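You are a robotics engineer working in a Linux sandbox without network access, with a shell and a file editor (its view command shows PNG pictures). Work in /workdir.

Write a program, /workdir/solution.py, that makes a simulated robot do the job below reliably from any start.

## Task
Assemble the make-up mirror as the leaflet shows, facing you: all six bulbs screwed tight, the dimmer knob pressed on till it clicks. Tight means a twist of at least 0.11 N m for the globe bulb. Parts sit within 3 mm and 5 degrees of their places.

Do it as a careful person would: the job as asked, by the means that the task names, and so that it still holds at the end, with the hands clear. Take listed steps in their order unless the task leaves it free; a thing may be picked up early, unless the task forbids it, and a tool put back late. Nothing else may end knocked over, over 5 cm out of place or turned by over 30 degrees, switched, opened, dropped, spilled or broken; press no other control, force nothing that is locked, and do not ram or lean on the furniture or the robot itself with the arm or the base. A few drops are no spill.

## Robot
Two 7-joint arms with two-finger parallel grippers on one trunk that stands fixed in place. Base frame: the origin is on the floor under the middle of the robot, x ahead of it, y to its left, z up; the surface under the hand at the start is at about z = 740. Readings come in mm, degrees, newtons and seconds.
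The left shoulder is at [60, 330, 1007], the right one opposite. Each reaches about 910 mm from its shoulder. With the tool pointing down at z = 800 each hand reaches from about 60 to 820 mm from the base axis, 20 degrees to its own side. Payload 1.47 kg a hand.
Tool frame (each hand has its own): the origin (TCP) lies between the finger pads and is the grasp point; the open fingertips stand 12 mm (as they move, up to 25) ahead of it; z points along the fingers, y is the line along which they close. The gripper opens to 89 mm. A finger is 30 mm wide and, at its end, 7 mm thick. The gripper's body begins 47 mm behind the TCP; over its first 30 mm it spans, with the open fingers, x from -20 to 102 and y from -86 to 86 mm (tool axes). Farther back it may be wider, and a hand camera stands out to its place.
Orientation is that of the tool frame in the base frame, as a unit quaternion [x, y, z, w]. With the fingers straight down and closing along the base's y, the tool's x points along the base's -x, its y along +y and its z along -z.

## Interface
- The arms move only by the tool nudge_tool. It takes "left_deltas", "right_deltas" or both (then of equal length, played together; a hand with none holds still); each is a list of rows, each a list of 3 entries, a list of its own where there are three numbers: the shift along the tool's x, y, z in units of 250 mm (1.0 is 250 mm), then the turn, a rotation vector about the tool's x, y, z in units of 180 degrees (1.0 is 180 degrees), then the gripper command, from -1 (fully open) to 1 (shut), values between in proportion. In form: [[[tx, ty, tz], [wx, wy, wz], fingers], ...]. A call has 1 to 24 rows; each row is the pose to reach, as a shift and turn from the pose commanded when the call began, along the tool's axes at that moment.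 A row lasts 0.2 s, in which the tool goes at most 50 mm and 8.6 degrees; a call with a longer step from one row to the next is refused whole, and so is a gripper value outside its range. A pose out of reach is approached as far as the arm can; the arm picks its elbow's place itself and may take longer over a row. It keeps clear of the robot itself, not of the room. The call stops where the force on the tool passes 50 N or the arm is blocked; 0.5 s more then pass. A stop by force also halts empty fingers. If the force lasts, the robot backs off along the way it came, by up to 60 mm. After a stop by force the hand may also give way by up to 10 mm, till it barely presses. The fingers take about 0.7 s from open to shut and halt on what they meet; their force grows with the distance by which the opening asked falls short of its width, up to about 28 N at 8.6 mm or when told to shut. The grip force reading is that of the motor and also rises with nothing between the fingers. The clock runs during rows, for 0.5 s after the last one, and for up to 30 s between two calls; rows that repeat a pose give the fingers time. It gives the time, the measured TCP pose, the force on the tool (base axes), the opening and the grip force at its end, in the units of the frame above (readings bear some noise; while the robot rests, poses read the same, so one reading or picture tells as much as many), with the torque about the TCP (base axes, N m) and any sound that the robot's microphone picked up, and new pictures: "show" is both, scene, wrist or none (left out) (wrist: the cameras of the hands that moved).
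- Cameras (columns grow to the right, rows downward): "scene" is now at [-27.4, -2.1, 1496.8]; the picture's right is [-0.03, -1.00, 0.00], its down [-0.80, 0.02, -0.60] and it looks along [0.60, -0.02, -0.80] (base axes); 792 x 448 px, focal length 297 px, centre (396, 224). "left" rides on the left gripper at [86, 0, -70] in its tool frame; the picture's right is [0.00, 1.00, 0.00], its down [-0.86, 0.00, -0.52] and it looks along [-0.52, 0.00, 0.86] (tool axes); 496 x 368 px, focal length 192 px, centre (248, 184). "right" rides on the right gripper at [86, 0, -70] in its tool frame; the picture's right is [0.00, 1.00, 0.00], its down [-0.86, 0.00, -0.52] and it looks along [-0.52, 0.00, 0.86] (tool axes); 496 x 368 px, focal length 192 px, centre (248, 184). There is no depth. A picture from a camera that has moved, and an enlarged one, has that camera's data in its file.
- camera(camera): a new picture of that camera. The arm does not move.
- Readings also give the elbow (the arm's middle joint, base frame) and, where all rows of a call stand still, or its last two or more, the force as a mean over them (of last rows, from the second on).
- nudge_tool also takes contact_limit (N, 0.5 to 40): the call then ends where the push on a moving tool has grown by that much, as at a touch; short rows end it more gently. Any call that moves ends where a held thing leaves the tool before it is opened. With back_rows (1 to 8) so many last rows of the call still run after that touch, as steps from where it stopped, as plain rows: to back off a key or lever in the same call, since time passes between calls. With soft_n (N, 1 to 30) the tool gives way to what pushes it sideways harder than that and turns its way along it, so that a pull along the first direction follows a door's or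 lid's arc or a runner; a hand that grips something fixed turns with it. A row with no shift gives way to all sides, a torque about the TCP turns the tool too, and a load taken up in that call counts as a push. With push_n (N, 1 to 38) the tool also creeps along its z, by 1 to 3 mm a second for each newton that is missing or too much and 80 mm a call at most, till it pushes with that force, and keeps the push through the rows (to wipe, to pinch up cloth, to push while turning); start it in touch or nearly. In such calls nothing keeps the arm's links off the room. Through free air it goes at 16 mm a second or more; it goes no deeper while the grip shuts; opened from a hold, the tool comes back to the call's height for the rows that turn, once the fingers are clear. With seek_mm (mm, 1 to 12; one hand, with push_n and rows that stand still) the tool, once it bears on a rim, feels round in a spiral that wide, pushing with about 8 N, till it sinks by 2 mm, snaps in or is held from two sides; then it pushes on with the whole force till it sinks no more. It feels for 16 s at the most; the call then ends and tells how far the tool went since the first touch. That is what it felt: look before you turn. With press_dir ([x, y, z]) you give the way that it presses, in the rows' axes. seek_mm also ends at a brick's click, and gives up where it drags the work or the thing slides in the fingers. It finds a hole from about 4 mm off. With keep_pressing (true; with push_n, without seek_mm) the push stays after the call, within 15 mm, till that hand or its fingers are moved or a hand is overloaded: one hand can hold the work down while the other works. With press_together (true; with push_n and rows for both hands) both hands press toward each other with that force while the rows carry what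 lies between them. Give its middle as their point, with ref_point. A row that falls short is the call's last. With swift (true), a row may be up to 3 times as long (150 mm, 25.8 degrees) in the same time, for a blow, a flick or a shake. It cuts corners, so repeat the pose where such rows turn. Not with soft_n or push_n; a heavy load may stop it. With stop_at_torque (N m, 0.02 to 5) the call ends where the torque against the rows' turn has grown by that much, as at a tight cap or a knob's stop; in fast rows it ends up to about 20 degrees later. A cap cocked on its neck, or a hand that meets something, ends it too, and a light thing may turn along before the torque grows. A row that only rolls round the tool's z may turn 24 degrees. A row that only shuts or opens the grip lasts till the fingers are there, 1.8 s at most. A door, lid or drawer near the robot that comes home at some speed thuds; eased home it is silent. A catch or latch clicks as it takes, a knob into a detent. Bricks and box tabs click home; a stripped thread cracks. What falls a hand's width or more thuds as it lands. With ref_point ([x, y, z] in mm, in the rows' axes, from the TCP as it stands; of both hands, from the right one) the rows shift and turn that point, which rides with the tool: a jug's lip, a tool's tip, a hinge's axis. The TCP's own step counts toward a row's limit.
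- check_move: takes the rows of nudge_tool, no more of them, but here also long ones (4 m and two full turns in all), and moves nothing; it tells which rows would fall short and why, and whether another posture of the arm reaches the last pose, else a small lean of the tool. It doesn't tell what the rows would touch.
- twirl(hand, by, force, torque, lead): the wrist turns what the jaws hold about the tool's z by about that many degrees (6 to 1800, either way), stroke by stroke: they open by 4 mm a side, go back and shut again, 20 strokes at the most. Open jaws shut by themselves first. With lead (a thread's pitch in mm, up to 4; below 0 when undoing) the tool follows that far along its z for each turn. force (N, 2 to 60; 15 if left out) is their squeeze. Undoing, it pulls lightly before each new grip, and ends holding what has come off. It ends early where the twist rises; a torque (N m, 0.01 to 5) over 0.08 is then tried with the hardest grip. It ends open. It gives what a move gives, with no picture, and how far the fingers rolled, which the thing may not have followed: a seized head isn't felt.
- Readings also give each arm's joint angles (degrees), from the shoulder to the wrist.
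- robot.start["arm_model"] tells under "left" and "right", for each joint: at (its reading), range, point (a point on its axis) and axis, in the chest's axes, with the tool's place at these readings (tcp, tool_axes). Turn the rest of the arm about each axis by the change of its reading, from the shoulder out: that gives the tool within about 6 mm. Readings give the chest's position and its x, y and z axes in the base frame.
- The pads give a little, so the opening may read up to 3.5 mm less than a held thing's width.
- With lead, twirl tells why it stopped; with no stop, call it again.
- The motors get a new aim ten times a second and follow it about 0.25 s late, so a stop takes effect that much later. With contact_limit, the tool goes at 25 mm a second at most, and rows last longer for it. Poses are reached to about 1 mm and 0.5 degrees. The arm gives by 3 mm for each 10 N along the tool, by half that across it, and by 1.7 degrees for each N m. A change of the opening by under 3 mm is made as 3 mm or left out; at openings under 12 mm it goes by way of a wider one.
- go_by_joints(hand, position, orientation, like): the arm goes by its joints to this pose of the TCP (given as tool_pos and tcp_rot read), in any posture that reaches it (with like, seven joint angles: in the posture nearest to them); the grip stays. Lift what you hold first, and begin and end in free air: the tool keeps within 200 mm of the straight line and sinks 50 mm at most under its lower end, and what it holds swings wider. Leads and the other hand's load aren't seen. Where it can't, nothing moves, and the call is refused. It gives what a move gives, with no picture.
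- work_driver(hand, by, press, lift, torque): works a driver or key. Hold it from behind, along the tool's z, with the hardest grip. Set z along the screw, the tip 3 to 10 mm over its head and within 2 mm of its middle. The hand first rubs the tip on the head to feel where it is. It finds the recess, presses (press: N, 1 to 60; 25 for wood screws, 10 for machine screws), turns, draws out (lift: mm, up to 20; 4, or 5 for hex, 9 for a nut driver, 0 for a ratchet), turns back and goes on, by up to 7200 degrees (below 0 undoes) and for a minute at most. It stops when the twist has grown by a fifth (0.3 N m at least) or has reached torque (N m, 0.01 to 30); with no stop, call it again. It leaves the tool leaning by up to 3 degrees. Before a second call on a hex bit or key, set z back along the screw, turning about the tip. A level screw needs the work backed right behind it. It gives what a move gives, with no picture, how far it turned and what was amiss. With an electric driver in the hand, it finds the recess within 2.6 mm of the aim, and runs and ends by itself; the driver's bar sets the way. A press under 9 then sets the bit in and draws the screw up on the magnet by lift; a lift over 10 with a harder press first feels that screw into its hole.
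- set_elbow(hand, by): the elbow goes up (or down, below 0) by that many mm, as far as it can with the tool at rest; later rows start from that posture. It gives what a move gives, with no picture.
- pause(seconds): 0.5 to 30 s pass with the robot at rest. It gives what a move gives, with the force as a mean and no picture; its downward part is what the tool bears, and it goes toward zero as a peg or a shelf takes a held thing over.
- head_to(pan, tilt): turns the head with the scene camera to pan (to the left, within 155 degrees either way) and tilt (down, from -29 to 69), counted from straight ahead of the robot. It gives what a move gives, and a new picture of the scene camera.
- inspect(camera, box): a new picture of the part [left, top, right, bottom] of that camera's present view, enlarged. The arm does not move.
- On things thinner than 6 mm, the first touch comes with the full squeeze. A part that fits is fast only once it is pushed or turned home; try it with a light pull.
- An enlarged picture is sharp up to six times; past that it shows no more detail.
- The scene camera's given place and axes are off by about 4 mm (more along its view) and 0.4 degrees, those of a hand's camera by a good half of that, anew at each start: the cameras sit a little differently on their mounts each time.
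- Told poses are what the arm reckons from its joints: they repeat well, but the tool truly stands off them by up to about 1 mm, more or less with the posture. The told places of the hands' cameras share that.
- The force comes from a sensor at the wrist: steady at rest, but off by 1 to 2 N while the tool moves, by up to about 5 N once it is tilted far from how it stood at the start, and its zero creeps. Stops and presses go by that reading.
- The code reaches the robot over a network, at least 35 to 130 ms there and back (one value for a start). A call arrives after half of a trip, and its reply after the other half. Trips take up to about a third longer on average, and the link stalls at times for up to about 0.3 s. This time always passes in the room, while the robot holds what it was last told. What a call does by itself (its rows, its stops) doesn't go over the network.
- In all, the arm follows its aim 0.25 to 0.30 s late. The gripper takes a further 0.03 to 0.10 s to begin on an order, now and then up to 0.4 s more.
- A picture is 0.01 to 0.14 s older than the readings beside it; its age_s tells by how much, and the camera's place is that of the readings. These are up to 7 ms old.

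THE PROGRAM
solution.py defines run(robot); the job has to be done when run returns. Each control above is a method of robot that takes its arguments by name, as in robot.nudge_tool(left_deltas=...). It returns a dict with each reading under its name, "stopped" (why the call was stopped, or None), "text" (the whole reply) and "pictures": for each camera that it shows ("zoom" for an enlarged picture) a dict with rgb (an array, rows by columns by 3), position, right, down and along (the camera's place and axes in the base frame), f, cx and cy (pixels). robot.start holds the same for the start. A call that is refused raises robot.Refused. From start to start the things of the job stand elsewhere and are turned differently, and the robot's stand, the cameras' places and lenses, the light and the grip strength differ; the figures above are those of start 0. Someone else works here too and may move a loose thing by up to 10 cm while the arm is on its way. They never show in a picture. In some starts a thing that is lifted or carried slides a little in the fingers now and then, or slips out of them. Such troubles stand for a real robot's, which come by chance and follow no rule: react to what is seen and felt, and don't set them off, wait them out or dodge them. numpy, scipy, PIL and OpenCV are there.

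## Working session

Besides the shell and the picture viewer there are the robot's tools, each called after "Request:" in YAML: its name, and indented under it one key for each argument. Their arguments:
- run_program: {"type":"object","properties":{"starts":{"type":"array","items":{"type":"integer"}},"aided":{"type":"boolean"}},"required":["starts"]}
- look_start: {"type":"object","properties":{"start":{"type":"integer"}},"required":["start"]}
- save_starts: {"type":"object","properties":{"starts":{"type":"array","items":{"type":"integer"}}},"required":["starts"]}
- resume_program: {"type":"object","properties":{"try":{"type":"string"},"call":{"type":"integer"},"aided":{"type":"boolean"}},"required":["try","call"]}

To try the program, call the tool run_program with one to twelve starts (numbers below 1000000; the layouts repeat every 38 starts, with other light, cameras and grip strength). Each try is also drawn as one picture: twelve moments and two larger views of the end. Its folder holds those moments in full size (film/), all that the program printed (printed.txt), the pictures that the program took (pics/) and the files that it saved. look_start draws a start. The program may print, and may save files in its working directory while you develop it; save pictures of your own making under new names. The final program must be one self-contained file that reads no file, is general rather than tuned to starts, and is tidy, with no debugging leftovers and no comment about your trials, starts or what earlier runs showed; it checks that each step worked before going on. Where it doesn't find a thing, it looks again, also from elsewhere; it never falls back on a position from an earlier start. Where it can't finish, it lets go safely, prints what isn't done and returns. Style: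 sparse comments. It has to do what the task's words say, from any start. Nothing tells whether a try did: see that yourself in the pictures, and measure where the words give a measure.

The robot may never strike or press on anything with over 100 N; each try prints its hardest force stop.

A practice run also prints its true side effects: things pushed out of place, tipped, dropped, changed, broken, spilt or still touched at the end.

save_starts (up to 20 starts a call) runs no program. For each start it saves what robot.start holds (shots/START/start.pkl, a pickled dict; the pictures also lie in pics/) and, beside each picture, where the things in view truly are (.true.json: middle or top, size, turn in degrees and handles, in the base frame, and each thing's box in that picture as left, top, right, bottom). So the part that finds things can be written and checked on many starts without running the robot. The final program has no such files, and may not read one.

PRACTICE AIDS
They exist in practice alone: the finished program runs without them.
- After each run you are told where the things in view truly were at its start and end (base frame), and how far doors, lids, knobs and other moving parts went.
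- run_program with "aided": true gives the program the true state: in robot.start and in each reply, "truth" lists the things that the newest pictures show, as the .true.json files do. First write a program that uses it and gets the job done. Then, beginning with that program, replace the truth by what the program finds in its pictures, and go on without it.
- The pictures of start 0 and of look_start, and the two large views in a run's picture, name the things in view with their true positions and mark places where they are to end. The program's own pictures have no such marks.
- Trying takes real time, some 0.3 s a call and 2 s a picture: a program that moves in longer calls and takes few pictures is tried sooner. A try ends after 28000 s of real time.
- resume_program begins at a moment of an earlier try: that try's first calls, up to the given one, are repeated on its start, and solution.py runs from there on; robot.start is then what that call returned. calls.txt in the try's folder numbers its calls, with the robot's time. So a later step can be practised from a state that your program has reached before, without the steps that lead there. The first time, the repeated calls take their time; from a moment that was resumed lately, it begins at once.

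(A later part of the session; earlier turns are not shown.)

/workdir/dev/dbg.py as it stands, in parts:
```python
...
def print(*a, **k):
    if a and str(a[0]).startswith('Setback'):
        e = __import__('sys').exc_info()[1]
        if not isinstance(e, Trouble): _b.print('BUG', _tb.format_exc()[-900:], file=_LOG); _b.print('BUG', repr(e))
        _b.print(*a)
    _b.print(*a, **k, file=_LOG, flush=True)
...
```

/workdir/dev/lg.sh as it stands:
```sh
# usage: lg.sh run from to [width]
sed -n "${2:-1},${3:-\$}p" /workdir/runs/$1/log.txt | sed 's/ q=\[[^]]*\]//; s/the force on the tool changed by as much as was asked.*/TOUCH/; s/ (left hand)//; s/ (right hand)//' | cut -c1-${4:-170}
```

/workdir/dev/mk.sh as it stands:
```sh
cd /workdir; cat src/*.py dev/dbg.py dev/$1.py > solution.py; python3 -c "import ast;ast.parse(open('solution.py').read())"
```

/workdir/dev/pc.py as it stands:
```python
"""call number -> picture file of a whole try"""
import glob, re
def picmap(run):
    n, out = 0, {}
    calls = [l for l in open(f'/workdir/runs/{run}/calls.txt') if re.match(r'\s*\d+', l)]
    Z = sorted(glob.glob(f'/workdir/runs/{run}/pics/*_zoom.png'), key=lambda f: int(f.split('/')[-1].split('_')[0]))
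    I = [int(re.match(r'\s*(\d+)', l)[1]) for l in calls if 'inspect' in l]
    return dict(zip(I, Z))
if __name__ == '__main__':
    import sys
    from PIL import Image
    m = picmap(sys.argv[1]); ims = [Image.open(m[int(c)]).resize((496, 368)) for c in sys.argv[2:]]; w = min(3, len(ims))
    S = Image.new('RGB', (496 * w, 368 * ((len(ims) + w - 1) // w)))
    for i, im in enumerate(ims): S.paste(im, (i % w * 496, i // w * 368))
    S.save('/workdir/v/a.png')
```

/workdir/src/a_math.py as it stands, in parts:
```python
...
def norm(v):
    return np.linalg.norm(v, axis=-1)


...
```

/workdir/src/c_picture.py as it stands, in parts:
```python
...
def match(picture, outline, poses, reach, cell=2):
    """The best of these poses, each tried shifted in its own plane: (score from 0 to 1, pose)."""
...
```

```bash
cd /workdir && ls runs | grep -E '^0(3[0-9]|4[0-9])' | awk -F_start '{a[$1]=a[$1]" "$2"("$2%38")"} END{for(k in a) print k":"a[k]}' | sort; sh dev/mk.sh e16; df -h /workdir | tail -1
```

```text
030: 1(1) 11(11) 3(3) 6(6)
031: 0(0) 2(2) 4(4) 5(5)
032: 0(0) 5(5)
033: 0(0)
034: 4(4) 7(7) 8(8) 9(9)
035: 7(7)
036: 48(10) 50(12) 51(13) 52(14)
037: 91(15) 92(16) 93(17) 94(18)
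038: 117(3) 121(7) 130(16) 19(19)
039: 152(0) 153(1) 158(6) 163(11)
040: 152(0)
041: 158(6) 20(20) 21(21) 22(22) 23(23) 24(24) 25(25) 26(26)
042: 40(2) 45(7) 53(15) 59(21)
/dev/vda        252G  6.2G   75G   8% /
```

Request:
run_program:
  starts: [380,382,384,385,388,389,392,393,394,395,397,398]
  aided: true

```text
start 380: the program ran to its end; ended at 1088 s after 754 calls; force stops 0; side effects: none; picture: runs/043_start380/film.png
truly, at the start (base frame, mm): mirror foot middle [672.0, 16.0, 767.0], turned -113.0 degrees; mirror frame middle [435.0, 36.0, 789.0], turned -2.0 degrees; ring dish middle [582.0, 330.0, 761.0], turned -88.0 degrees; dimmer knob middle [565.0, -215.0, 757.0], turned -179.0 degrees; globe bulb middle [352.0, 247.0, 756.0], turned 23.0 degrees; globe bulb middle [514.0, 334.0, 764.0], turned -65.0 degrees; globe bulb middle [576.0, 245.0, 766.0], turned 118.0 degrees; globe bulb middle [625.0, -181.0, 764.0], turned 157.0 degrees; globe bulb middle [554.0, -101.0, 756.0], turned 68.0 degrees; globe bulb middle [386.0, -377.0, 756.0], turned 124.0 degrees; grey bulb board middle [554.0, 299.0, 750.0], turned -88.0 degrees; frame rest middle [434.0, 32.0, 756.0], turned -92.0 degrees
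truly, at the end (base frame, mm): mirror foot middle [605.0, 7.0, 767.0], turned -90.0 degrees; mirror frame middle [626.0, 7.0, 913.0], turned -90.0 degrees; ring dish middle [586.0, 67.0, 773.0], turned -157.0 degrees; dimmer knob middle [583.0, -59.0, 770.0], turned -90.0 degrees; globe bulb middle [592.0, 81.0, 854.0], turned 90.0 degrees; globe bulb middle [592.0, 81.0, 944.0], turned 90.0 degrees; globe bulb middle [592.0, 81.0, 1034.0], turned -90.0 degrees; globe bulb middle [593.0, -67.0, 1034.0], turned 88.0 degrees; globe bulb middle [593.0, -67.0, 854.0], turned 90.0 degrees; globe bulb middle [593.0, -67.0, 944.0], turned 90.0 degrees; grey bulb board middle [554.0, 299.0, 750.0], turned -88.0 degrees; black bulb board middle [555.0, -234.0, 750.0], turned -90.0 degrees
BUG Refused('it found no way there; nothing moved')
Setback: it found no way there; nothing moved.
setbacks 1 fitted 10 tight 6 cpu 125

start 382: the program ran to its end; ended at 1012 s after 707 calls; force stops 0; side effects: none; picture: runs/043_start382/film.png
truly, at the start (base frame, mm): mirror foot middle [641.0, -9.0, 767.0], turned 14.0 degrees; mirror frame middle [368.0, 46.0, 789.0], turned 5.0 degrees; ring dish middle [535.0, 335.0, 761.0], turned -90.0 degrees; dimmer knob middle [538.0, -273.0, 757.0], turned -145.0 degrees; globe bulb middle [465.0, 341.0, 764.0], turned 78.0 degrees; globe bulb middle [560.0, 469.0, 759.0], turned -52.0 degrees; globe bulb middle [583.0, 318.0, 764.0], turned 148.0 degrees; globe bulb middle [434.0, -280.0, 765.0], turned -130.0 degrees; globe bulb middle [492.0, -192.0, 778.0], turned -88.0 degrees; globe bulb middle [587.0, -206.0, 764.0], turned 102.0 degrees; grey bulb board middle [505.0, 305.0, 750.0], turned -90.0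 degrees; frame rest middle [369.0, 42.0, 756.0], turned -85.0 degrees; black bulb board middle [508.0, -222.0, 750.0], turned -88.0 degrees; bulb mirror leaflet middle [832.0, 373.0, 873.0], turned -86.0 degrees
truly, at the end (base frame, mm): mirror foot middle [546.0, 1.0, 767.0], turned -90.0 degrees; mirror frame middle [567.0, 1.0, 913.0], turned -90.0 degrees; ring dish middle [528.0, 61.0, 773.0], turned -141.0 degrees; dimmer knob middle [523.0, -65.0, 770.0], turned -90.0 degrees; globe bulb middle [534.0, 75.0, 854.0], turned 90.0 degrees; globe bulb middle [534.0, 75.0, 1034.0], turned 90.0 degrees; globe bulb middle [534.0, 75.0, 944.0], turned 90.0 degrees; globe bulb middle [533.0, -73.0, 1034.0], turned -90.0 degrees; globe bulb middle [533.0, -73.0, 944.0], turned -90.0 degrees; globe bulb middle [533.0, -73.0, 854.0], turned 90.0 degrees; grey bulb board middle [505.0, 304.0, 750.0], turned -90.0 degrees; black bulb board middle [507.0, -221.0, 750.0], turned -88.0 degrees
setbacks 0 fitted 10 tight 6 cpu 116

start 384: the program ran to its end; ended at 1071 s after 716 calls; force stops 0; side effects: none; picture: runs/043_start384/film.png
truly, at the start (base frame, mm): mirror foot middle [700.0, -37.0, 767.0], turned -88.0 degrees; mirror frame middle [495.0, 39.0, 789.0], turned 0.0 degrees; ring dish middle [561.0, 352.0, 761.0], turned -58.0 degrees; dimmer knob middle [491.0, -307.0, 757.0], turned -144.0 degrees; globe bulb middle [403.0, 212.0, 756.0], turned 54.0 degrees; globe bulb middle [756.0, 205.0, 756.0], turned 25.0 degrees; globe bulb middle [656.0, 373.0, 764.0], turned 32.0 degrees; globe bulb middle [550.0, -183.0, 769.0], turned -127.0 degrees; globe bulb middle [567.0, -278.0, 764.0], turned 83.0 degrees; globe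 bulb middle [664.0, -267.0, 764.0], turned 84.0 degrees; frame rest middle [495.0, 35.0, 756.0], turned -90.0 degrees; black bulb board middle [582.0, -248.0, 750.0], turned -88.0 degrees; grey bulb board middle [605.0, 305.0, 750.0], turned -90.0 degrees
truly, at the end (base frame, mm): mirror foot middle [665.0, 14.0, 767.0], turned -90.0 degrees; mirror frame middle [687.0, 14.0, 913.0], turned -90.0 degrees; ring dish middle [647.0, 75.0, 773.0], turned -107.0 degrees; dimmer knob middle [643.0, -52.0, 770.0], turned -90.0 degrees; globe bulb middle [653.0, 88.0, 1034.0], turned -90.0 degrees; globe bulb middle [653.0, 88.0, 854.0], turned 90.0 degrees; globe bulb middle [653.0, 88.0, 944.0], turned 90.0 degrees; globe bulb middle [653.0, -60.0, 1034.0], turned -90.0 degrees; globe bulb middle [653.0, -60.0, 854.0], turned -90.0 degrees; globe bulb middle [653.0, -60.0, 944.0], turned -90.0 degrees
setbacks 0 fitted 10 tight 6 cpu 117

start 385: the program ran to its end; ended at 1102 s after 721 calls; force stops 0; side effects: none; picture: runs/043_start385/film.png
truly, at the start (base frame, mm): mirror foot middle [654.0, 23.0, 767.0], turned -7.0 degrees; mirror frame middle [406.0, 29.0, 789.0], turned 8.0 degrees; ring dish middle [535.0, 335.0, 761.0], turned -90.0 degrees; dimmer knob middle [527.0, -222.0, 757.0], turned -96.0 degrees; globe bulb middle [403.0, 335.0, 764.0], turned -156.0 degrees; globe bulb middle [311.0, 297.0, 756.0], turned 18.0 degrees; globe bulb middle [547.0, 244.0, 765.0], turned -11.0 degrees; globe bulb middle [427.0, -308.0, 764.0], turned -114.0 degrees; globe bulb middle [576.0, -306.0, 764.0], turned -170.0 degrees; globe bulb middle [587.0, -162.0, 764.0], turned 74.0 degrees; grey bulb board middle [505.0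, 305.0, 750.0], turned -90.0 degrees; frame rest middle [406.0, 25.0, 756.0], turned -82.0 degrees; black bulb board middle [505.0, -235.0, 750.0], turned -90.0 degrees
truly, at the end (base frame, mm): mirror foot middle [585.0, 15.0, 767.0], turned -90.0 degrees; mirror frame middle [607.0, 16.0, 913.0], turned -90.0 degrees; ring dish middle [567.0, 75.0, 773.0], turned -158.0 degrees; dimmer knob middle [563.0, -51.0, 770.0], turned -91.0 degrees; globe bulb middle [573.0, 90.0, 944.0], turned -90.0 degrees; globe bulb middle [573.0, 90.0, 854.0], turned 89.0 degrees; globe bulb middle [573.0, 90.0, 1034.0], turned 90.0 degrees; globe bulb middle [573.0, -58.0, 854.0], turned 90.0 degrees; globe bulb middle [573.0, -58.0, 944.0], turned -90.0 degrees; globe bulb middle [573.0, -58.0, 1034.0], turned 90.0 degrees; grey bulb board middle [505.0, 305.0, 750.0], turned -90.0 degrees; black bulb board middle [505.0, -236.0, 750.0], turned -89.0 degrees
Setback: the fingers met something by the dish.
setbacks 1 fitted 10 tight 6 cpu 131

start 388: the program ran to its end; ended at 998 s after 681 calls; force stops 0; side effects: none; picture: runs/043_start388/film.png
truly, at the start (base frame, mm): mirror foot middle [610.0, 44.0, 767.0], turned -113.0 degrees; mirror frame middle [354.0, 75.0, 789.0], turned 1.0 degrees; ring dish middle [457.0, 414.0, 761.0], turned -154.0 degrees; dimmer knob middle [570.0, -258.0, 757.0], turned -102.0 degrees; globe bulb middle [412.0, 341.0, 778.0], turned -97.0 degrees; globe bulb middle [631.0, 281.0, 756.0], turned -137.0 degrees; globe bulb middle [525.0, 284.0, 764.0], turned -14.0 degrees; globe bulb middle [422.0, -178.0, 767.0], turned -71.0 degrees; globe bulb middle [507.0, -211.0, 764.0], turned -108.0 degrees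; globe bulb middle [464.0, -306.0, 756.0], turned -102.0 degrees; grey bulb board middle [490.0, 361.0, 750.0], turned -97.0 degrees; frame rest middle [354.0, 71.0, 756.0], turned -89.0 degrees; black bulb board middle [505.0, -193.0, 750.0], turned -97.0 degrees; bulb mirror leaflet middle [849.0, 368.0, 873.0], turned -91.0 degrees
truly, at the end (base frame, mm): mirror foot middle [523.0, 59.0, 767.0], turned -90.0 degrees; mirror frame middle [544.0, 59.0, 913.0], turned -90.0 degrees; ring dish middle [505.0, 119.0, 773.0], turned -164.0 degrees; dimmer knob middle [500.0, -7.0, 770.0], turned -90.0 degrees; globe bulb middle [511.0, 134.0, 854.0], turned 90.0 degrees; globe bulb middle [511.0, 134.0, 1034.0], turned -90.0 degrees; globe bulb middle [511.0, 134.0, 944.0], turned -90.0 degrees; globe bulb middle [510.0, -14.0, 854.0], turned -90.0 degrees; globe bulb middle [510.0, -14.0, 1034.0], turned -90.0 degrees; globe bulb middle [510.0, -14.0, 944.0], turned -90.0 degrees; grey bulb board middle [489.0, 362.0, 750.0], turned -97.0 degrees; black bulb board middle [505.0, -193.0, 750.0], turned -97.0 degrees
setbacks 0 fitted 10 tight 6 cpu 117

start 389: the program ran to its end; ended at 1001 s after 667 calls; force stops 0; side effects: none; picture: runs/043_start389/film.png
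truly, at the start (base frame, mm): mirror foot middle [684.0, -149.0, 767.0], turned -88.0 degrees; mirror frame middle [462.0, -114.0, 789.0], turned 7.0 degrees; ring dish middle [585.0, 202.0, 761.0], turned -96.0 degrees; dimmer knob middle [639.0, -379.0, 757.0], turned 1.0 degrees; globe bulb middle [474.0, 154.0, 778.0], turned -96.0 degrees; globe bulb middle [476.0, 239.0, 765.0], turned 162.0 degrees; globe bulb middle [728.0, 224.0, 756.0], turned -107.0 degrees; globe bulb middle [524.0, -340.0, 764.0], turned 55.0 degrees; globe bulb middle [628.0, -455.0, 765.0], turned -43.0 degrees; globe bulb middle [482.0, -416.0, 764.0], turned 73.0 degrees; frame rest middle [462.0, -118.0, 756.0], turned -83.0 degrees; grey bulb board middle [551.0, 176.0, 750.0], turned -96.0 degrees; black bulb board middle [548.0, -396.0, 750.0], turned -91.0 degrees; bulb mirror leaflet middle [841.0, 223.0, 873.0], turned -85.0 degrees
truly, at the end (base frame, mm): mirror foot middle [632.0, -59.0, 767.0], turned -91.0 degrees; mirror frame middle [654.0, -59.0, 913.0], turned -91.0 degrees; ring dish middle [615.0, 1.0, 773.0], turned -86.0 degrees; dimmer knob middle [610.0, -125.0, 770.0], turned -91.0 degrees; globe bulb middle [621.0, 16.0, 854.0], turned 89.0 degrees; globe bulb middle [621.0, 16.0, 1034.0], turned -91.0 degrees; globe bulb middle [621.0, 16.0, 944.0], turned -91.0 degrees; globe bulb middle [619.0, -132.0, 944.0], turned 89.0 degrees; globe bulb middle [619.0, -132.0, 1034.0], turned -91.0 degrees; globe bulb middle [619.0, -132.0, 854.0], turned -91.0 degrees; black bulb board middle [548.0, -397.0, 750.0], turned -90.0 degrees
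setbacks 0 fitted 10 tight 6 cpu 106

start 392: the program ran to its end; ended at 1159 s after 787 calls; force stops 0; side effects: none; picture: runs/043_start392/film.png
truly, at the start (base frame, mm): mirror foot middle [736.0, -102.0, 767.0], turned -92.0 degrees; mirror frame middle [526.0, -103.0, 789.0], turned -3.0 degrees; ring dish middle [686.0, 197.0, 761.0], turned -93.0 degrees; dimmer knob middle [602.0, -380.0, 757.0], turned -87.0 degrees; globe bulb middle [534.0, 170.0, 760.0], turned -129.0 degrees; globe bulb middle [766.0, 220.0, 764.0], turned -12.0 degrees; globe bulb middle [678.0, 116.0, 764.0], turned 28.0 degrees; globe bulb middle [762.0, -434.0, 764.0], turned -11.0 degrees; globe bulb middle [690.0, -235.0, 756.0], turned -56.0 degrees; globe bulb middle [614.0, -427.0, 764.0], turned 170.0 degrees; frame rest middle [525.0, -107.0, 756.0], turned -93.0 degrees; grey bulb board middle [655.0, 169.0, 750.0], turned -93.0 degrees; black bulb board middle [649.0, -398.0, 750.0], turned -84.0 degrees
truly, at the end (base frame, mm): mirror foot middle [697.0, -87.0, 767.0], turned -90.0 degrees; mirror frame middle [718.0, -87.0, 913.0], turned -90.0 degrees; ring dish middle [679.0, -26.0, 773.0], turned -65.0 degrees; dimmer knob middle [675.0, -153.0, 770.0], turned -91.0 degrees; globe bulb middle [685.0, -13.0, 854.0], turned 90.0 degrees; globe bulb middle [685.0, -13.0, 1034.0], turned -90.0 degrees; globe bulb middle [685.0, -13.0, 944.0], turned 90.0 degrees; globe bulb middle [684.0, -161.0, 944.0], turned 90.0 degrees; globe bulb middle [684.0, -161.0, 1034.0], turned -90.0 degrees; globe bulb middle [684.0, -161.0, 854.0], turned 90.0 degrees
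Setback: a bulb does not go into its holder.
setbacks 1 fitted 10 tight 6 cpu 122

start 393: the program ran to its end; ended at 1025 s after 694 calls; force stops 0; side effects: none; picture: runs/043_start393/film.png
truly, at the start (base frame, mm): mirror foot middle [697.0, -100.0, 767.0], turned -8.0 degrees; mirror frame middle [437.0, -56.0, 789.0], turned -1.0 degrees; ring dish middle [604.0, 277.0, 763.0], turned 19.0 degrees; dimmer knob middle [463.0, -399.0, 757.0], turned 143.0 degrees; globe bulb middle [686.0, 274.0, 756.0], turned 26.0 degrees; globe bulb middle [522.0, 282.0, 764.0], turned -29.0 degrees; globe bulb middle [503.0, 185.0, 764.0], turned -94.0 degrees; globe bulb middle [455.0, -252.0, 759.0], turned 113.0 degrees; globe bulb middle [642.0, -369.0, 764.0], turned 21.0 degrees; globe bulb middle [560.0, -364.0, 764.0], turned 95.0 degrees; grey bulb board middle [547.0, 236.0, 750.0], turned -106.0 degrees; frame rest middle [437.0, -60.0, 756.0], turned -91.0 degrees; black bulb board middle [542.0, -333.0, 750.0], turned -83.0 degrees; bulb mirror leaflet middle [893.0, 211.0, 873.0], turned -81.0 degrees
truly, at the end (base frame, mm): mirror foot middle [608.0, -42.0, 767.0], turned -90.0 degrees; mirror frame middle [629.0, -41.0, 913.0], turned -90.0 degrees; ring dish middle [589.0, 18.0, 773.0], turned 10.0 degrees; dimmer knob middle [586.0, -108.0, 770.0], turned -85.0 degrees; globe bulb middle [595.0, 32.0, 1034.0], turned -90.0 degrees; globe bulb middle [595.0, 32.0, 944.0], turned 90.0 degrees; globe bulb middle [595.0, 32.0, 854.0], turned -90.0 degrees; globe bulb middle [596.0, -116.0, 854.0], turned -90.0 degrees; globe bulb middle [596.0, -116.0, 1034.0], turned -90.0 degrees; globe bulb middle [596.0, -116.0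, 944.0], turned 90.0 degrees; black bulb board middle [542.0, -332.0, 750.0], turned -83.0 degrees; grey bulb board middle [546.0, 236.0, 750.0], turned -105.0 degrees
setbacks 0 fitted 10 tight 6 cpu 115

start 394: the program ran to its end; ended at 1160 s after 789 calls; force stops 0; side effects: none; picture: runs/043_start394/film.png
truly, at the start (base frame, mm): mirror foot middle [692.0, -83.0, 767.0], turned -169.0 degrees; mirror frame middle [437.0, -79.0, 789.0], turned 1.0 degrees; ring dish middle [637.0, 256.0, 761.0], turned 91.0 degrees; dimmer knob middle [588.0, -393.0, 757.0], turned -60.0 degrees; globe bulb middle [383.0, 87.0, 756.0], turned 81.0 degrees; globe bulb middle [489.0, 253.0, 764.0], turned 58.0 degrees; globe bulb middle [661.0, 155.0, 764.0], turned -72.0 degrees; globe bulb middle [453.0, -303.0, 769.0], turned -78.0 degrees; globe bulb middle [430.0, -429.0, 766.0], turned -42.0 degrees; globe bulb middle [636.0, -295.0, 767.0], turned -27.0 degrees; frame rest middle [437.0, -83.0, 756.0], turned -89.0 degrees; grey bulb board middle [555.0, 205.0, 750.0], turned -90.0 degrees; black bulb board middle [555.0, -335.0, 750.0], turned -90.0 degrees
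truly, at the end (base frame, mm): mirror foot middle [606.0, -47.0, 767.0], turned -90.0 degrees; mirror frame middle [627.0, -47.0, 913.0], turned -90.0 degrees; ring dish middle [587.0, 13.0, 773.0], turned 21.0 degrees; dimmer knob middle [583.0, -113.0, 770.0], turned -90.0 degrees; globe bulb middle [594.0, 27.0, 854.0], turned -90.0 degrees; globe bulb middle [594.0, 27.0, 1034.0], turned -90.0 degrees; globe bulb middle [594.0, 27.0, 944.0], turned 90.0 degrees; globe bulb middle [593.0, -121.0, 854.0], turned 90.0 degrees; globe bulb middle [593.0, -121.0, 944.0], turned 90.0 degrees; globe bulb middle [593.0, -121.0, 1034.0], turned 90.0 degrees; black bulb board middle [554.0, -334.0, 750.0], turned -89.0 degrees
setbacks 0 fitted 10 tight 6 cpu 127

start 395: the program ran to its end; ended at 1068 s after 727 calls; force stops 0; side effects: none; picture: runs/043_start395/film.png
truly, at the start (base frame, mm): mirror foot middle [682.0, 61.0, 767.0], turned -9.0 degrees; mirror frame middle [431.0, 35.0, 789.0], turned -6.0 degrees; ring dish middle [585.0, 335.0, 761.0], turned -90.0 degrees; dimmer knob middle [497.0, -278.0, 757.0], turned 122.0 degrees; globe bulb middle [580.0, 159.0, 756.0], turned 12.0 degrees; globe bulb middle [660.0, 362.0, 767.0], turned 68.0 degrees; globe bulb middle [500.0, 334.0, 764.0], turned -73.0 degrees; globe bulb middle [512.0, -197.0, 765.0], turned -57.0 degrees; globe bulb middle [616.0, -282.0, 764.0], turned 126.0 degrees; globe bulb middle [593.0, -64.0, 756.0], turned 180.0 degrees; frame rest middle [430.0, 31.0, 756.0], turned -96.0 degrees; black bulb board middle [557.0, -253.0, 750.0], turned -91.0 degrees; grey bulb board middle [555.0, 305.0, 750.0], turned -90.0 degrees
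truly, at the end (base frame, mm): mirror foot middle [603.0, 7.0, 767.0], turned -90.0 degrees; mirror frame middle [625.0, 7.0, 913.0], turned -90.0 degrees; ring dish middle [585.0, 67.0, 773.0], turned -121.0 degrees; dimmer knob middle [581.0, -59.0, 770.0], turned -90.0 degrees; globe bulb middle [591.0, 82.0, 854.0], turned -90.0 degrees; globe bulb middle [591.0, 82.0, 1034.0], turned -90.0 degrees; globe bulb middle [591.0, 82.0, 944.0], turned -90.0 degrees; globe bulb middle [591.0, -66.0, 944.0], turned -90.0 degrees; globe bulb middle [591.0, -66.0, 854.0], turned 90.0 degrees; globe bulb middle [591.0, -66.0, 1034.0], turned -90.0 degrees; grey bulb board middle [554.0, 306.0, 750.0], turned -90.0 degrees; black bulb board middle [558.0, -252.0, 750.0], turned -91.0 degrees
setbacks 0 fitted 10 tight 6 cpu 119

start 397: the program ran to its end; ended at 1061 s after 714 calls; force stops 0; side effects: none; picture: runs/043_start397/film.png
truly, at the start (base frame, mm): mirror foot middle [572.0, -136.0, 767.0], turned -25.0 degrees; mirror frame middle [335.0, -65.0, 789.0], turned -2.0 degrees; ring dish middle [509.0, 246.0, 761.0], turned 115.0 degrees; dimmer knob middle [434.0, -394.0, 757.0], turned 7.0 degrees; globe bulb middle [434.0, 244.0, 764.0], turned -95.0 degrees; globe bulb middle [440.0, 175.0, 778.0], turned -90.0 degrees; globe bulb middle [624.0, 230.0, 759.0], turned -123.0 degrees; globe bulb middle [380.0, -362.0, 764.0], turned 60.0 degrees; globe bulb middle [406.0, -314.0, 764.0], turned 49.0 degrees; globe bulb middle [543.0, -326.0, 764.0], turned 19.0 degrees; grey bulb board middle [455.0, 205.0, 750.0], turned -90.0 degrees; frame rest middle [335.0, -69.0, 756.0], turned -92.0 degrees; black bulb board middle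 [453.0, -341.0, 750.0], turned -97.0 degrees
truly, at the end (base frame, mm): mirror foot middle [505.0, -44.0, 767.0], turned -90.0 degrees; mirror frame middle [526.0, -44.0, 913.0], turned -90.0 degrees; ring dish middle [487.0, 16.0, 773.0], turned 64.0 degrees; dimmer knob middle [482.0, -110.0, 770.0], turned -90.0 degrees; globe bulb middle [493.0, 31.0, 1034.0], turned 90.0 degrees; globe bulb middle [493.0, 31.0, 944.0], turned -90.0 degrees; globe bulb middle [493.0, 31.0, 854.0], turned -90.0 degrees; globe bulb middle [492.0, -117.0, 854.0], turned 81.0 degrees; globe bulb middle [492.0, -117.0, 944.0], turned 90.0 degrees; globe bulb middle [492.0, -117.0, 1034.0], turned 90.0 degrees; black bulb board middle [452.0, -341.0, 750.0], turned -97.0 degrees; grey bulb board middle [454.0, 204.0, 750.0], turned -90.0 degrees
setbacks 0 fitted 10 tight 6 cpu 118

start 398: the program ran to its end; ended at 822 s after 595 calls; force stops 0; side effects: none; picture: runs/043_start398/film.png
truly, at the start (base frame, mm): mirror foot middle [633.0, 34.0, 767.0], turned -89.0 degrees; mirror frame middle [431.0, 28.0, 789.0], turned 5.0 degrees; ring dish middle [635.0, 353.0, 761.0], turned -20.0 degrees; dimmer knob middle [682.0, -252.0, 749.0], turned -62.0 degrees; globe bulb middle [492.0, 265.0, 764.0], turned 117.0 degrees; globe bulb middle [719.0, 224.0, 756.0], turned -50.0 degrees; globe bulb middle [607.0, 253.0, 764.0], turned 22.0 degrees; globe bulb middle [389.0, -180.0, 759.0], turned -55.0 degrees; globe bulb middle [733.0, -88.0, 756.0], turned -112.0 degrees; globe bulb middle [580.0, -268.0, 764.0], turned -172.0 degrees; grey bulb board middle [552.0, 311.0, 750.0], turned -93.0 degrees; frame rest middle [431.0, 24.0, 756.0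], turned -85.0 degrees; bulb mirror leaflet middle [848.0, 332.0, 873.0], turned -86.0 degrees; black bulb board middle [555.0, -235.0, 750.0], turned -90.0 degrees
truly, at the end (base frame, mm): mirror foot middle [603.0, 51.0, 767.0], turned -90.0 degrees; mirror frame middle [431.0, 28.0, 789.0], turned 5.0 degrees; ring dish middle [586.0, 110.0, 776.0], turned -51.0 degrees; dimmer knob middle [581.0, -15.0, 770.0], turned -90.0 degrees; globe bulb middle [492.0, 265.0, 764.0], turned 117.0 degrees; globe bulb middle [719.0, 224.0, 756.0], turned -50.0 degrees; globe bulb middle [607.0, 253.0, 764.0], turned 22.0 degrees; globe bulb middle [389.0, -180.0, 759.0], turned -55.0 degrees; globe bulb middle [733.0, -88.0, 756.0], turned -112.0 degrees; globe bulb middle [580.0, -268.0, 764.0], turned -172.0 degrees; grey bulb board middle [552.0, 311.0, 750.0], turned -93.0 degrees; black bulb board middle [555.0, -235.0, 750.0], turned -90.0 degrees
Setback: the dish does not sit in its ring.
Setback: no dish is to be seen.
Setback: no dish is to be seen.
Setback: no dish is to be seen.
Setback: no dish is to be seen.
Setback: no dish is to be seen.
setbacks 6 fitted 2 tight 0 cpu 175
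```

```bash
cd /workdir; awk '/>> install_dish/{f=1} f{print; n++} n>42{exit}' runs/043_start398/log.txt | sed 's/ q=\[[^]]*\]//; s/the force on the tool changed by as much as was asked.*/touch/' | cut -c1-330; echo =====; awk '/>> install_knob/{f=1} f{print} />> install_dish/{exit}' runs/043_start393/log.txt | sed 's/the force on the tool changed by as much as was asked.*/touch/' | cut -c1-230
```

```text
>> install_dish
#116 t=152.9 go_b R like=[13 14 1 94 7 77 34] off=2 p=[561.7 -170.9 992.1] F=[0.0 0.2 -0.6] T=[-0.01 0.00 0.01] op=36.4 
#117 t=154.3 go_b R like=[3 -14 1 112 4 85 17] off=0 p=[453.9 -292.4 1081.9] F=[-0.3 0.4 -0.2] T=[-0.06 -0.03 0.01] op=36.4 
#118 t=156.4 go_b R like=[-8 -42 0 130 0 92 0] off=0 p=[317.2 -365.1 1102.4] F=[0.0 0.6 -0.6] T=[-0.10 0.00 0.00] op=36.4 
>> look_round left
#119 t=158.2 go_b L like=[-19 -19 12 130 19 59 -33] off=1 p=[489.9 334.1 1023.5] F=[-0.1 0.1 -0.3] T=[-0.03 -0.05 0.00] op=88.7 
#120 t=159.7 go_b L like=[-31 5 24 129 38 25 -67] off=7 p=[600.5 370.6 919.0] F=[-0.3 0.4 -0.5] T=[-0.08 -0.08 0.00] op=88.7 
    dish at [634.2 352.9 761.0] err [-0.8 -0.1 0.0] yaw -0.0/-20.0 tilt 0.0/0 (#122)
    bulb 21 at [605.0 253.1 765.1] err [-2.0 0.1 1.1] yaw -53.2/22.0 tilt 69.9/69 (#122)
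>> take left dish
#124 t=169.9 nudg7 L  p=[635.7 353.1 848.9] F=[-0.2 0.2 -0.2] T=[-0.04 -0.03 -0.02] op=66.6 
#126 t=171.7 nudg1 L  p=[635.1 352.6 811.5] F=[-0.2 0.2 -0.2] T=[-0.04 -0.03 -0.02] op=66.6 
#127 t=173.9 nudg8 L contact_limit=5 p=[634.4 352.4 778.0] F=[-0.2 0.3 0.0] T=[-0.04 -0.03 -0.02] op=66.6 
#128 t=175.5 nudg1 L  p=[634.5 352.4 778.3] F=[-0.8 0.2 2.3] T=[-0.02 -0.04 -0.01] op=55.8 
   grasp [0.1 -0.4 5.9] axis [0.00 -0.00 -1.00] tool [-0.00 -0.00 -1.00]
#129 t=177.9 nudg5 L  p=[634.8 352.1 831.7] F=[-0.4 0.2 -0.4] T=[-0.05 -0.07 -0.01] op=55.8 
>> check_hold left
   grasp [0.1 -0.4 5.9] axis [0.00 -0.00 -1.00]
    dish at [634.3 353.0 814.4] err [-0.7 1.0 -5.6] yaw -0.0/-21.0 tilt 0.3/0 (#130)
#131 t=181.1 nudg7 L  p=[584.2 110.3 864.7] F=[-0.3 0.0 -0.4] T=[-0.01 -0.06 -0.02] op=55.8 
#133 t=182.6 nudg4 L  p=[584.0 112.1 817.9] F=[0.0 0.0 -0.3] T=[0.00 -0.01 -0.02] op=55.8 
>> check_hold left
   grasp [-1.2 0.7 5.9] axis [0.09 -0.01 -1.00]
    dish at [582.4 115.2 800.6] err [-1.6 3.2 -5.4] yaw -29.7/-50.0 tilt 4.9/0 (#134)
#135 t=184.0 nudg3 L  p=[584.7 110.2 799.4] F=[-0.2 0.1 -0.5] T=[-0.01 -0.03 -0.02] op=55.8 
#136 t=186.2 nudg8 L contact_limit=2.5 p=[585.3 110.0 789.3] F=[-0.1 0.3 -0.4] T=[-0.04 -0.02 0.00] op=55.8 
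#137 t=187.3 nudg1 L  p=[585.4 110.1 789.5] F=[-0.1 0.1 0.0] T=[-0.01 -0.03 -0.01] op=67.3 
#138 t=188.5 nudg3 L  p=[584.0 116.3 853.9] F=[-0.3 0.2 -0.3] T=[-0.04 -0.05 -0.01] op=67.3 
!! install_dish: the dish does not sit in its ring
Setback: the dish does not sit in its ring.
>> clear_hand left
>> clear_hand right
>> survey
#140 t=190.7 go_b L like=[-6 4 19 114 -7 63 -41] off=3 p=[537.7 239.2 962.5] F=[-0.2 0.1 -0.1] T=[-0.03 -0.05 -0.02] op=67.3 
#141 t=191.9 go_b L like=[-7 -19 9 122 -3 78 -21] off=0 p=[440.0 326.8 1053.0] F=[-0.5 0.0 -0.2] T=[0.00 -0.08 -0.02] op=67.3 
#142 t=193.2 go_b L like=[-8 -42 0 130 0 92 0] off=0 p=[315.8 365.8 1102.6] F=[-0.3 0.0 0.2] T=[0.00 -0.03 -0.02] op=67.3 
    frame at [430.2 28.8 789.0] err [-0.8 0.8 0.0] yaw 5.2/5.0 tilt 0.0/0 (#147)
    bulb 27 at [598.5 248.2 757.3] err [-8.5 -4.8 -6.7] yaw -26.6/22.0 tilt 0.0/69 (#147)
    bulb 28 at [743.6 -89.6 749.3] err [10.6 -1.6 -6.7] yaw -26.6/-112.0 tilt 0.0/69 (#147)
    bulb 29 at [587.9 -265.7 757.3] err [7.9 2.3 -6.7] yaw -26.6/-172.0 tilt 0.0/69 (#147)
    bulb 30 at [716.2 212.7 749.3] err [-2.8 -11.3 -6.7] yaw -26.6/-50.0 tilt 0.0/69 (#147)
    bulb 31 at [503.3 270.6 757.3] err [11.3 5.6 -6.7] yaw -26.6/117.0 tilt 0.0/69 (#147)
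    bulb 32 at [376.8 -185.5 749.3] err [-12.2 -5.5 -9.7] yaw -26.6/-55.0 tilt 0.0/88 (#147)
=====
>> install_knob
#69 t=93.0 go_b L like=[-17 10 36 118 -15 45 -16] off=1 p=[568.2 178.4 916.0] F=[0.3 0.2 0.2] T=[-0.03 0.04 -0.01] op=88.5 q=[-16 10 35 119 -14 44 -17] 
#70 t=94.2 go_b L like=[-13 -16 18 124 -7 68 -8] off=0 p=[470.7 318.8 1026.0] F=[0.5 0.6 0.2] T=[-0.06 0.09 0.01] op=88.5 q=[-12 -16 18 124 -8 68 -8] 
#71 t=96.3 go_b L like=[-8 -42 0 130 0 92 0] off=0 p=[316.2 365.5 1102.9] F=[0.1 0.1 -0.2] T=[-0.01 0.02 0.00] op=88.5 q=[-8 -42 -0 130 0 92 0] 
>> look_round right
#72 t=98.5 go_b R like=[18 -41 -35 139 -6 66 -33] off=0 p=[393.9 -422.8 1033.8] F=[0.2 0.0 0.1] T=[-0.01 0.01 0.01] op=88.8 q=[18 -41 -35 139 -6 66 -33] 
#73 t=100.0 go_b R like=[43 -40 -70 148 -12 39 -66] off=1 p=[439.8 -428.1 911.8] F=[0.2 -0.4 -0.4] T=[0.09 -0.01 0.04] op=88.8 q=[42 -40 -69 148 -11 40 -67] 
#74 t=101.0 nudg2 R  p=[439.4 -427.6 910.9] F=[-0.2 -0.5 -0.5] T=[0.09 -0.06 0.02] op=88.8 q=[42 -40 -69 149 -11 38 -67] 
    knob at [463.2 -398.6 757.0] err [0.2 0.4 0.0] yaw -0.0/143.0 tilt 0.0/0 (#76)
    bulb 19 at [559.5 -364.5 765.3] err [-0.5 -0.5 1.3] yaw 2.7/95.0 tilt 69.1/69 (#76)
>> take right knob
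#78 t=109.8 nudg9 R  p=[462.5 -399.1 848.0] F=[0.4 0.2 0.1] T=[-0.04 0.06 0.00] op=36.8 q=[40 -2 -50 140 -2 41 -12] 
#80 t=110.9 nudg1 R  p=[463.0 -400.7 810.5] F=[0.5 0.4 0.0] T=[-0.06 0.07 -0.01] op=36.8 q=[39 7 -49 141 8 35 -18] 
#81 t=113.0 nudg8 R contact_limit=5 p=[462.6 -398.3 778.3] F=[0.6 0.3 0.2] T=[-0.05 0.09 0.00] op=36.8 q=[36 13 -44 141 18 30 -26] 
#82 t=114.0 nudg1 R  p=[462.5 -398.3 778.2] F=[0.5 0.7 0.3] T=[-0.12 0.07 0.00] op=26.0 q=[36 13 -44 141 18 30 -26] 
   grasp [0.3 1.3 12.5] axis [-0.00 -0.00 -1.00] tool [0.00 0.00 -1.00]
#83 t=115.6 nudg5 R  p=[462.6 -398.9 833.4] F=[0.5 0.3 0.0] T=[-0.04 0.06 0.00] op=26.0 q=[39 2 -49 140 2 39 -14] 
>> check_hold right
   grasp [0.6 0.5 12.6] axis [-0.00 0.00 -1.00]
    knob at [463.8 -398.5 812.3] err [0.8 0.5 0.3] yaw 143.1/143.0 tilt 0.3/0 (#84)
#85 t=119.8 nudg17 R  p=[585.9 -109.2 866.6] F=[0.3 -0.3 0.1] T=[0.03 0.04 -0.01] op=26.0 q=[42 26 -22 101 12 54 -115] 
#87 t=121.4 nudg4 R  p=[585.5 -108.1 819.0] F=[0.4 0.1 -0.2] T=[-0.02 0.06 0.00] op=26.0 q=[40 30 -20 103 13 49 -116] 
>> check_hold right
   grasp [0.6 -0.2 12.9] axis [-0.01 0.01 -1.00]
    knob at [585.4 -106.9 797.6] err [0.4 1.1 -0.4] yaw -89.6/-89.0 tilt 0.6/0 (#88)
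#89 t=122.7 nudg3 R  p=[586.5 -108.5 807.4] F=[0.7 0.3 -0.3] T=[-0.04 0.11 0.00] op=26.0 q=[40 32 -20 103 13 47 -116] 
>> check_hold right
   grasp [0.6 -0.3 12.9] axis [-0.01 0.01 -1.00]
    knob at [586.5 -107.7 786.0] err [0.5 0.3 0.0] yaw -89.4/-89.0 tilt 0.3/1 (#90)
#91 t=126.0 nudg12 R contact_limit=2.5 p=[586.4 -107.5 792.2] F=[0.4 0.5 0.1] T=[-0.07 0.04 0.00] op=26.0 q=[40 33 -19 104 14 45 -116] 
#92 t=128.1 nudg8 R push_n=12 p=[586.6 -107.6 791.7] F=[-2.4 -1.1 12.3] T=[-0.01 0.16 0.00] op=26.0 q=[40 33 -18 104 14 44 -117] 
#93 t=130.3 nudg8 R push_n=17 p=[586.5 -108.1 787.6] F=[-3.4 -1.7 17.2] T=[-0.13 0.26 -0.04] op=25.5 q=[39 33 -18 104 14 43 -117] heard: snap
#94 t=132.1 nudg1 R  p=[586.6 -108.1 787.6] F=[0.7 0.2 0.1] T=[-0.03 0.10 0.00] op=36.8 q=[39 33 -18 105 14 43 -117] 
#95 t=133.3 nudg3 R  p=[582.1 -108.6 840.9] F=[0.0 0.2 0.2] T=[-0.04 0.01 0.00] op=36.8 q=[40 27 -19 104 11 50 -115] 
== saved c95 at call 95
    knob at [586.3 -106.7 769.7] err [0.3 1.3 -16.3] yaw -89.3/-89.0 tilt 0.0/1 (#90)
>> install_dish
```

```bash
cd /workdir && grep -n "knob at\|^>> [ir]" runs/043_start393/log.txt | cut -c1-150 | head -40; for r in runs/04[13]_start*; do echo -n "$r "; grep "knob at" $r/log.txt | sed 's/.*yaw \([^ ]*\) .*/\1/' | tail -n +4 | awk -F/ '{printf "%s ", $2}'; grep -o "push_n=\(12\|17\|21\)" $r/log.txt | tr '\n' ' '; echo; done; python3 dev/pc.py 043_start398 125 130 132 134 139
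```

```text
17:    knob at [456.7 -390.4 757.0] err [-6.3 8.6 -0.0] yaw 0.0/143.0 tilt 0.0/0 (#19)
54:    knob at [463.8 -398.9 757.0] err [0.8 0.1 -0.0] yaw 0.0/143.0 tilt 0.0/0 (#51)
84:>> install_knob
92:    knob at [463.2 -398.6 757.0] err [0.2 0.4 0.0] yaw -0.0/143.0 tilt 0.0/0 (#76)
103:    knob at [463.8 -398.5 812.3] err [0.8 0.5 0.3] yaw 143.1/143.0 tilt 0.3/0 (#84)
108:    knob at [585.4 -106.9 797.6] err [0.4 1.1 -0.4] yaw -89.6/-89.0 tilt 0.6/0 (#88)
112:    knob at [586.5 -107.7 786.0] err [0.5 0.3 0.0] yaw -89.4/-89.0 tilt 0.3/1 (#90)
119:    knob at [586.3 -106.7 769.7] err [0.3 1.3 -16.3] yaw -89.3/-89.0 tilt 0.0/1 (#90)
120:>> install_dish
152:    knob at [585.9 -108.4 769.6] err [-1.1 -0.4 -0.4] yaw -89.3/-85.0 tilt 0.0/0 (#121)
153:>> install_frame
326:>> raise_frame left
346:>> insert_frame right
360:    knob at [585.9 -108.4 769.6] err [-0.1 -0.4 -0.4] yaw -89.3/-85.0 tilt 0.0/0 (#291)
361:>> install_bulb
447:    knob at [585.9 -108.4 769.6] err [-0.1 -0.4 -0.4] yaw -89.3/-85.0 tilt 0.0/0 (#364)
448:>> install_bulb
506:    knob at [585.9 -108.4 769.6] err [-0.1 -0.4 -0.4] yaw -89.3/-85.0 tilt 0.0/0 (#412)
507:>> install_bulb
569:    knob at [585.9 -108.4 769.6] err [-0.1 -0.4 -0.4] yaw -89.3/-85.0 tilt 0.0/0 (#472)
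570:>> install_bulb
651:    knob at [585.9 -108.4 769.6] err [-0.1 -0.4 -0.4] yaw -89.3/-85.0 tilt 0.0/0 (#546)
652:>> install_bulb
706:    knob at [585.9 -108.4 769.6] err [-0.1 -0.4 -0.4] yaw -89.3/-85.0 tilt 0.0/0 (#592)
707:>> install_bulb
765:    knob at [585.9 -108.4 769.6] err [-0.1 -0.4 -0.4] yaw -89.3/-85.0 tilt 0.0/0 (#646)
766:>> right_frame
798:    knob at [585.9 -108.4 769.6] err [-0.1 -0.4 -0.4] yaw -89.3/-85.0 tilt 0.0/0 (#689)
800:    knob at [585.9 -108.4 769.6] err [-0.1 -0.4 -0.4] yaw -89.3/-85.0 tilt 0.0/0 (#694)
runs/041_start158 push_n=12 push_n=17 
runs/041_start20 push_n=12 push_n=17 push_n=21 
runs/041_start21 push_n=12 push_n=17 
runs/041_start22 push_n=12 push_n=17 
runs/041_start23 push_n=12 push_n=17 
runs/041_start24 push_n=12 push_n=17 
runs/041_start25 push_n=12 push_n=17 
runs/041_start26 push_n=12 push_n=17 
runs/043_start380 -179.0 -179.0 -90.0 -90.0 -90.0 -90.0 -90.0 -90.0 -90.0 -90.0 -90.0 -90.0 -90.0 -90.0 -90.0 -90.0 push_n=12 push_n=17 
runs/043_start382 -145.0 -90.0 -90.0 -90.0 -90.0 -90.0 -90.0 -90.0 -90.0 -90.0 -90.0 -90.0 -90.0 -90.0 push_n=12 push_n=17 
runs/043_start384 -144.0 -90.0 -90.0 -90.0 -90.0 -90.0 -90.0 -90.0 -90.0 -90.0 -90.0 -90.0 -90.0 -90.0 push_n=12 push_n=17 
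runs/043_start385 -96.0 -90.0 -92.0 -92.0 -91.0 -91.0 -91.0 -91.0 -91.0 -91.0 -91.0 -91.0 -91.0 -91.0 -91.0 push_n=12 push_n=17 
runs/043_start388 -102.0 -90.0 -90.0 -90.0 -90.0 -90.0 -90.0 -90.0 -90.0 -90.0 -90.0 -90.0 -90.0 -90.0 push_n=12 push_n=17 
runs/043_start389 1.0 -91.0 -91.0 -91.0 -91.0 -91.0 -91.0 -91.0 -91.0 -91.0 -91.0 -91.0 -91.0 -91.0 push_n=12 push_n=17 
runs/043_start392 -88.0 -91.0 -90.0 -90.0 -91.0 -91.0 -91.0 -91.0 -91.0 -91.0 -91.0 -91.0 -91.0 -91.0 -91.0 push_n=12 push_n=17 
runs/043_start393 143.0 -89.0 -89.0 -89.0 -85.0 -85.0 -85.0 -85.0 -85.0 -85.0 -85.0 -85.0 -85.0 -85.0 push_n=12 push_n=17 
runs/043_start394 -60.0 -90.0 -90.0 -90.0 -90.0 -90.0 -90.0 -90.0 -90.0 -90.0 -90.0 -90.0 -90.0 -90.0 push_n=12 push_n=17 
runs/043_start395 122.0 -89.0 -90.0 -90.0 -90.0 -90.0 -90.0 -90.0 -90.0 -90.0 -90.0 -90.0 -90.0 -90.0 push_n=12 push_n=17 
runs/043_start397 7.0 -90.0 -90.0 -90.0 -90.0 -90.0 -90.0 -90.0 -90.0 -90.0 -90.0 -90.0 -90.0 -90.0 push_n=12 push_n=17 
runs/043_start398 -91.0 -91.0 -90.0 -90.0 -90.0 -90.0 -90.0 push_n=12 push_n=17 
```

View /workdir/v/a.png

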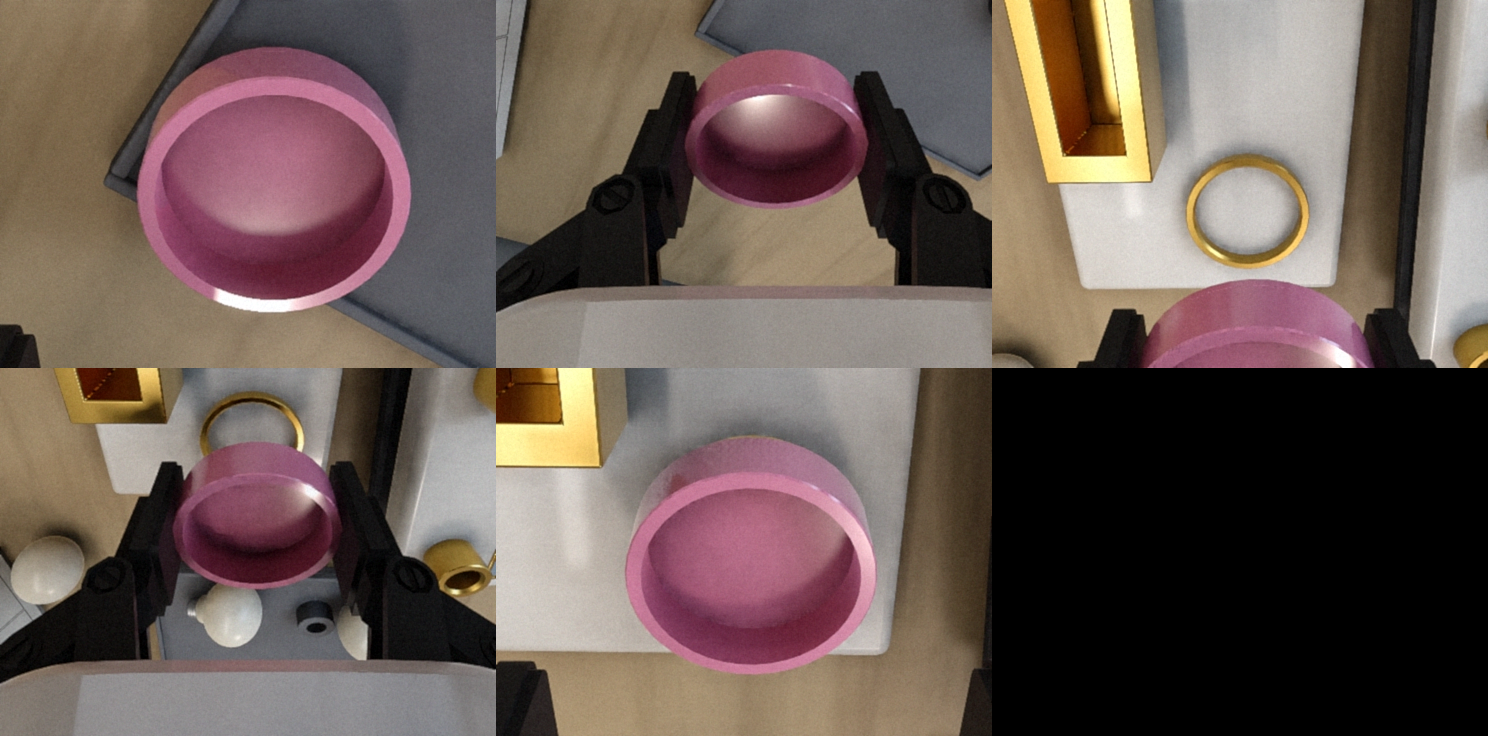

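```bash
cd /workdir && python3 - <<'EOF'
import glob,re,numpy as np,collections
S=collections.defaultdict(list)
for f in sorted(glob.glob('runs/03[0-9]*/log.txt')+glob.glob('runs/04[0-9]*/log.txt')):
    L=open(f).read().split('\n'); last=None
    for i,l in enumerate(L):
        if l.startswith('>> take'): last=None
        m=re.match(r'   grasp \[(.*?)\] axis \[(.*?)\]( tool)?',l)
        if m:
            g=np.array(m[1].split(),float)
            if not m[3]:
                e=re.match(r'\s+(\w+).* err \[(.*?)\] yaw (\S+)/(\S+) tilt (\S+)/(\S+) \(#(\d+)',L[i+1])
                if e:
                    err=np.array(e[2].split(),float)
                    S[e[1]].append(np.linalg.norm(err))
                    if e[1]!='bulb' and (np.linalg.norm(err)>2.5 or np.linalg.norm(g-last)>2) or e[1]=='bulb' and (np.linalg.norm(err)>4.5 or np.linalg.norm(g-last)>3.5): print(f.split('/')[1],e[1],'#'+e[7],'moved',(g-last).round(1),'err',err,'tilt',e[5],e[6])
            last=g
for k,v in S.items(): print(k,len(v),np.percentile(v,[50,90,99]).round(1))
EOF
```

```text
030_start3 bulb #227 moved [-1.7 -3.7  0.2] err [ 0.3 -2.7  0.3] tilt 67.6 66
031_start5 bulb #185 moved [-3.1  0.9 -2.7] err [1.4 1.4 0.8] tilt 71.1 69
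034_start7 bulb #118 moved [-0.1  0.5  0.4] err [-3.2  1.1 -6.4] tilt 57.0 93
034_start7 bulb #120 moved [ 0.3 -0.1  0.2] err [-5.7 -4.8 -1.3] tilt 1.9 38
034_start7 bulb #161 moved [-2.7  0.1 -2.4] err [-0.2 -1.4  1.3] tilt 0.9 4
036_start48 dish #113 moved [-1.9 -0.6  0.4] err [-1.2 -0.8  0. ] tilt 0.1 0
036_start50 bulb #468 moved [-3.6 -0.1 -2.7] err [0.2 0.4 1.5] tilt 2.7 1
036_start52 bulb #181 moved [ 2.  -0.3  3.1] err [ 0.2  1.4 -0.9] tilt 89.4 87
036_start52 bulb #412 moved [-0.2  0.   1. ] err [-7.5  0.  19.5] tilt 140.6 0
036_start52 bulb #419 moved [-0.4 -0.1 -0.7] err [16.  14.  -1.4] tilt 68.1 73
037_start92 bulb #300 moved [0.3 0.2 0.4] err [ 1.2  0.8 -5.8] tilt 64.7 91
037_start92 bulb #307 moved [-1.3  0.  -0.1] err [-1.7 -6.1  0.3] tilt 1.5 27
037_start92 bulb #653 moved [0.9 0.9 0.3] err [ -7.7  -2.3 -18.8] tilt 47.9 179
037_start92 bulb #655 moved [-0.2  0.1  0.3] err [  5.9   5.9 -18.6] tilt 2.8 132
037_start94 knob #86 moved [-3.2 -0.3  0.1] err [-2.4 -1.  -1.3] tilt 1.4 3
037_start94 dish #116 moved [-0.4  0.1 -3.7] err [ 0.9  0.5 -0.4] tilt 1.1 0
037_start94 bulb #297 moved [-3.9  0.1 -6.3] err [-0.5 -0.7  2.2] tilt 1.1 3
038_start117 bulb #308 moved [-3.3 -3.4  0.4] err [-1.6 -1.   0.6] tilt 66.4 67
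038_start19 bulb #227 moved [ 1.1 -0.8  4.3] err [ 1.3 -1.3  2.6] tilt 88.4 76
039_start163 dish #141 moved [0.  0.3 0.1] err [-0.6  2.5 -0.2] tilt 0.6 1
039_start163 bulb #157 moved [-2.9 -2.2 -1.3] err [-0.9 -0.3 -0.6] tilt 84.0 88
043_start380 bulb #181 moved [-5.1 -0.4 -3.6] err [ 2.7 -1.7  1.6] tilt 2.9 1
043_start385 dish #134 moved [0.2 0.  0. ] err [ 2.9  0.6 -0.3] tilt 0.5 0
043_start398 dish #130 moved [0. 0. 0.] err [-0.7  1.  -5.6] tilt 0.3 0
043_start398 dish #134 moved [-1.3  1.1  0. ] err [-1.6  3.2 -5.4] tilt 4.9 0
knob 125 [1.1 1.9 2.5]
dish 86 [1.4 2.1 5.8]
bulb 532 [1.6 2.8 7. ]
```

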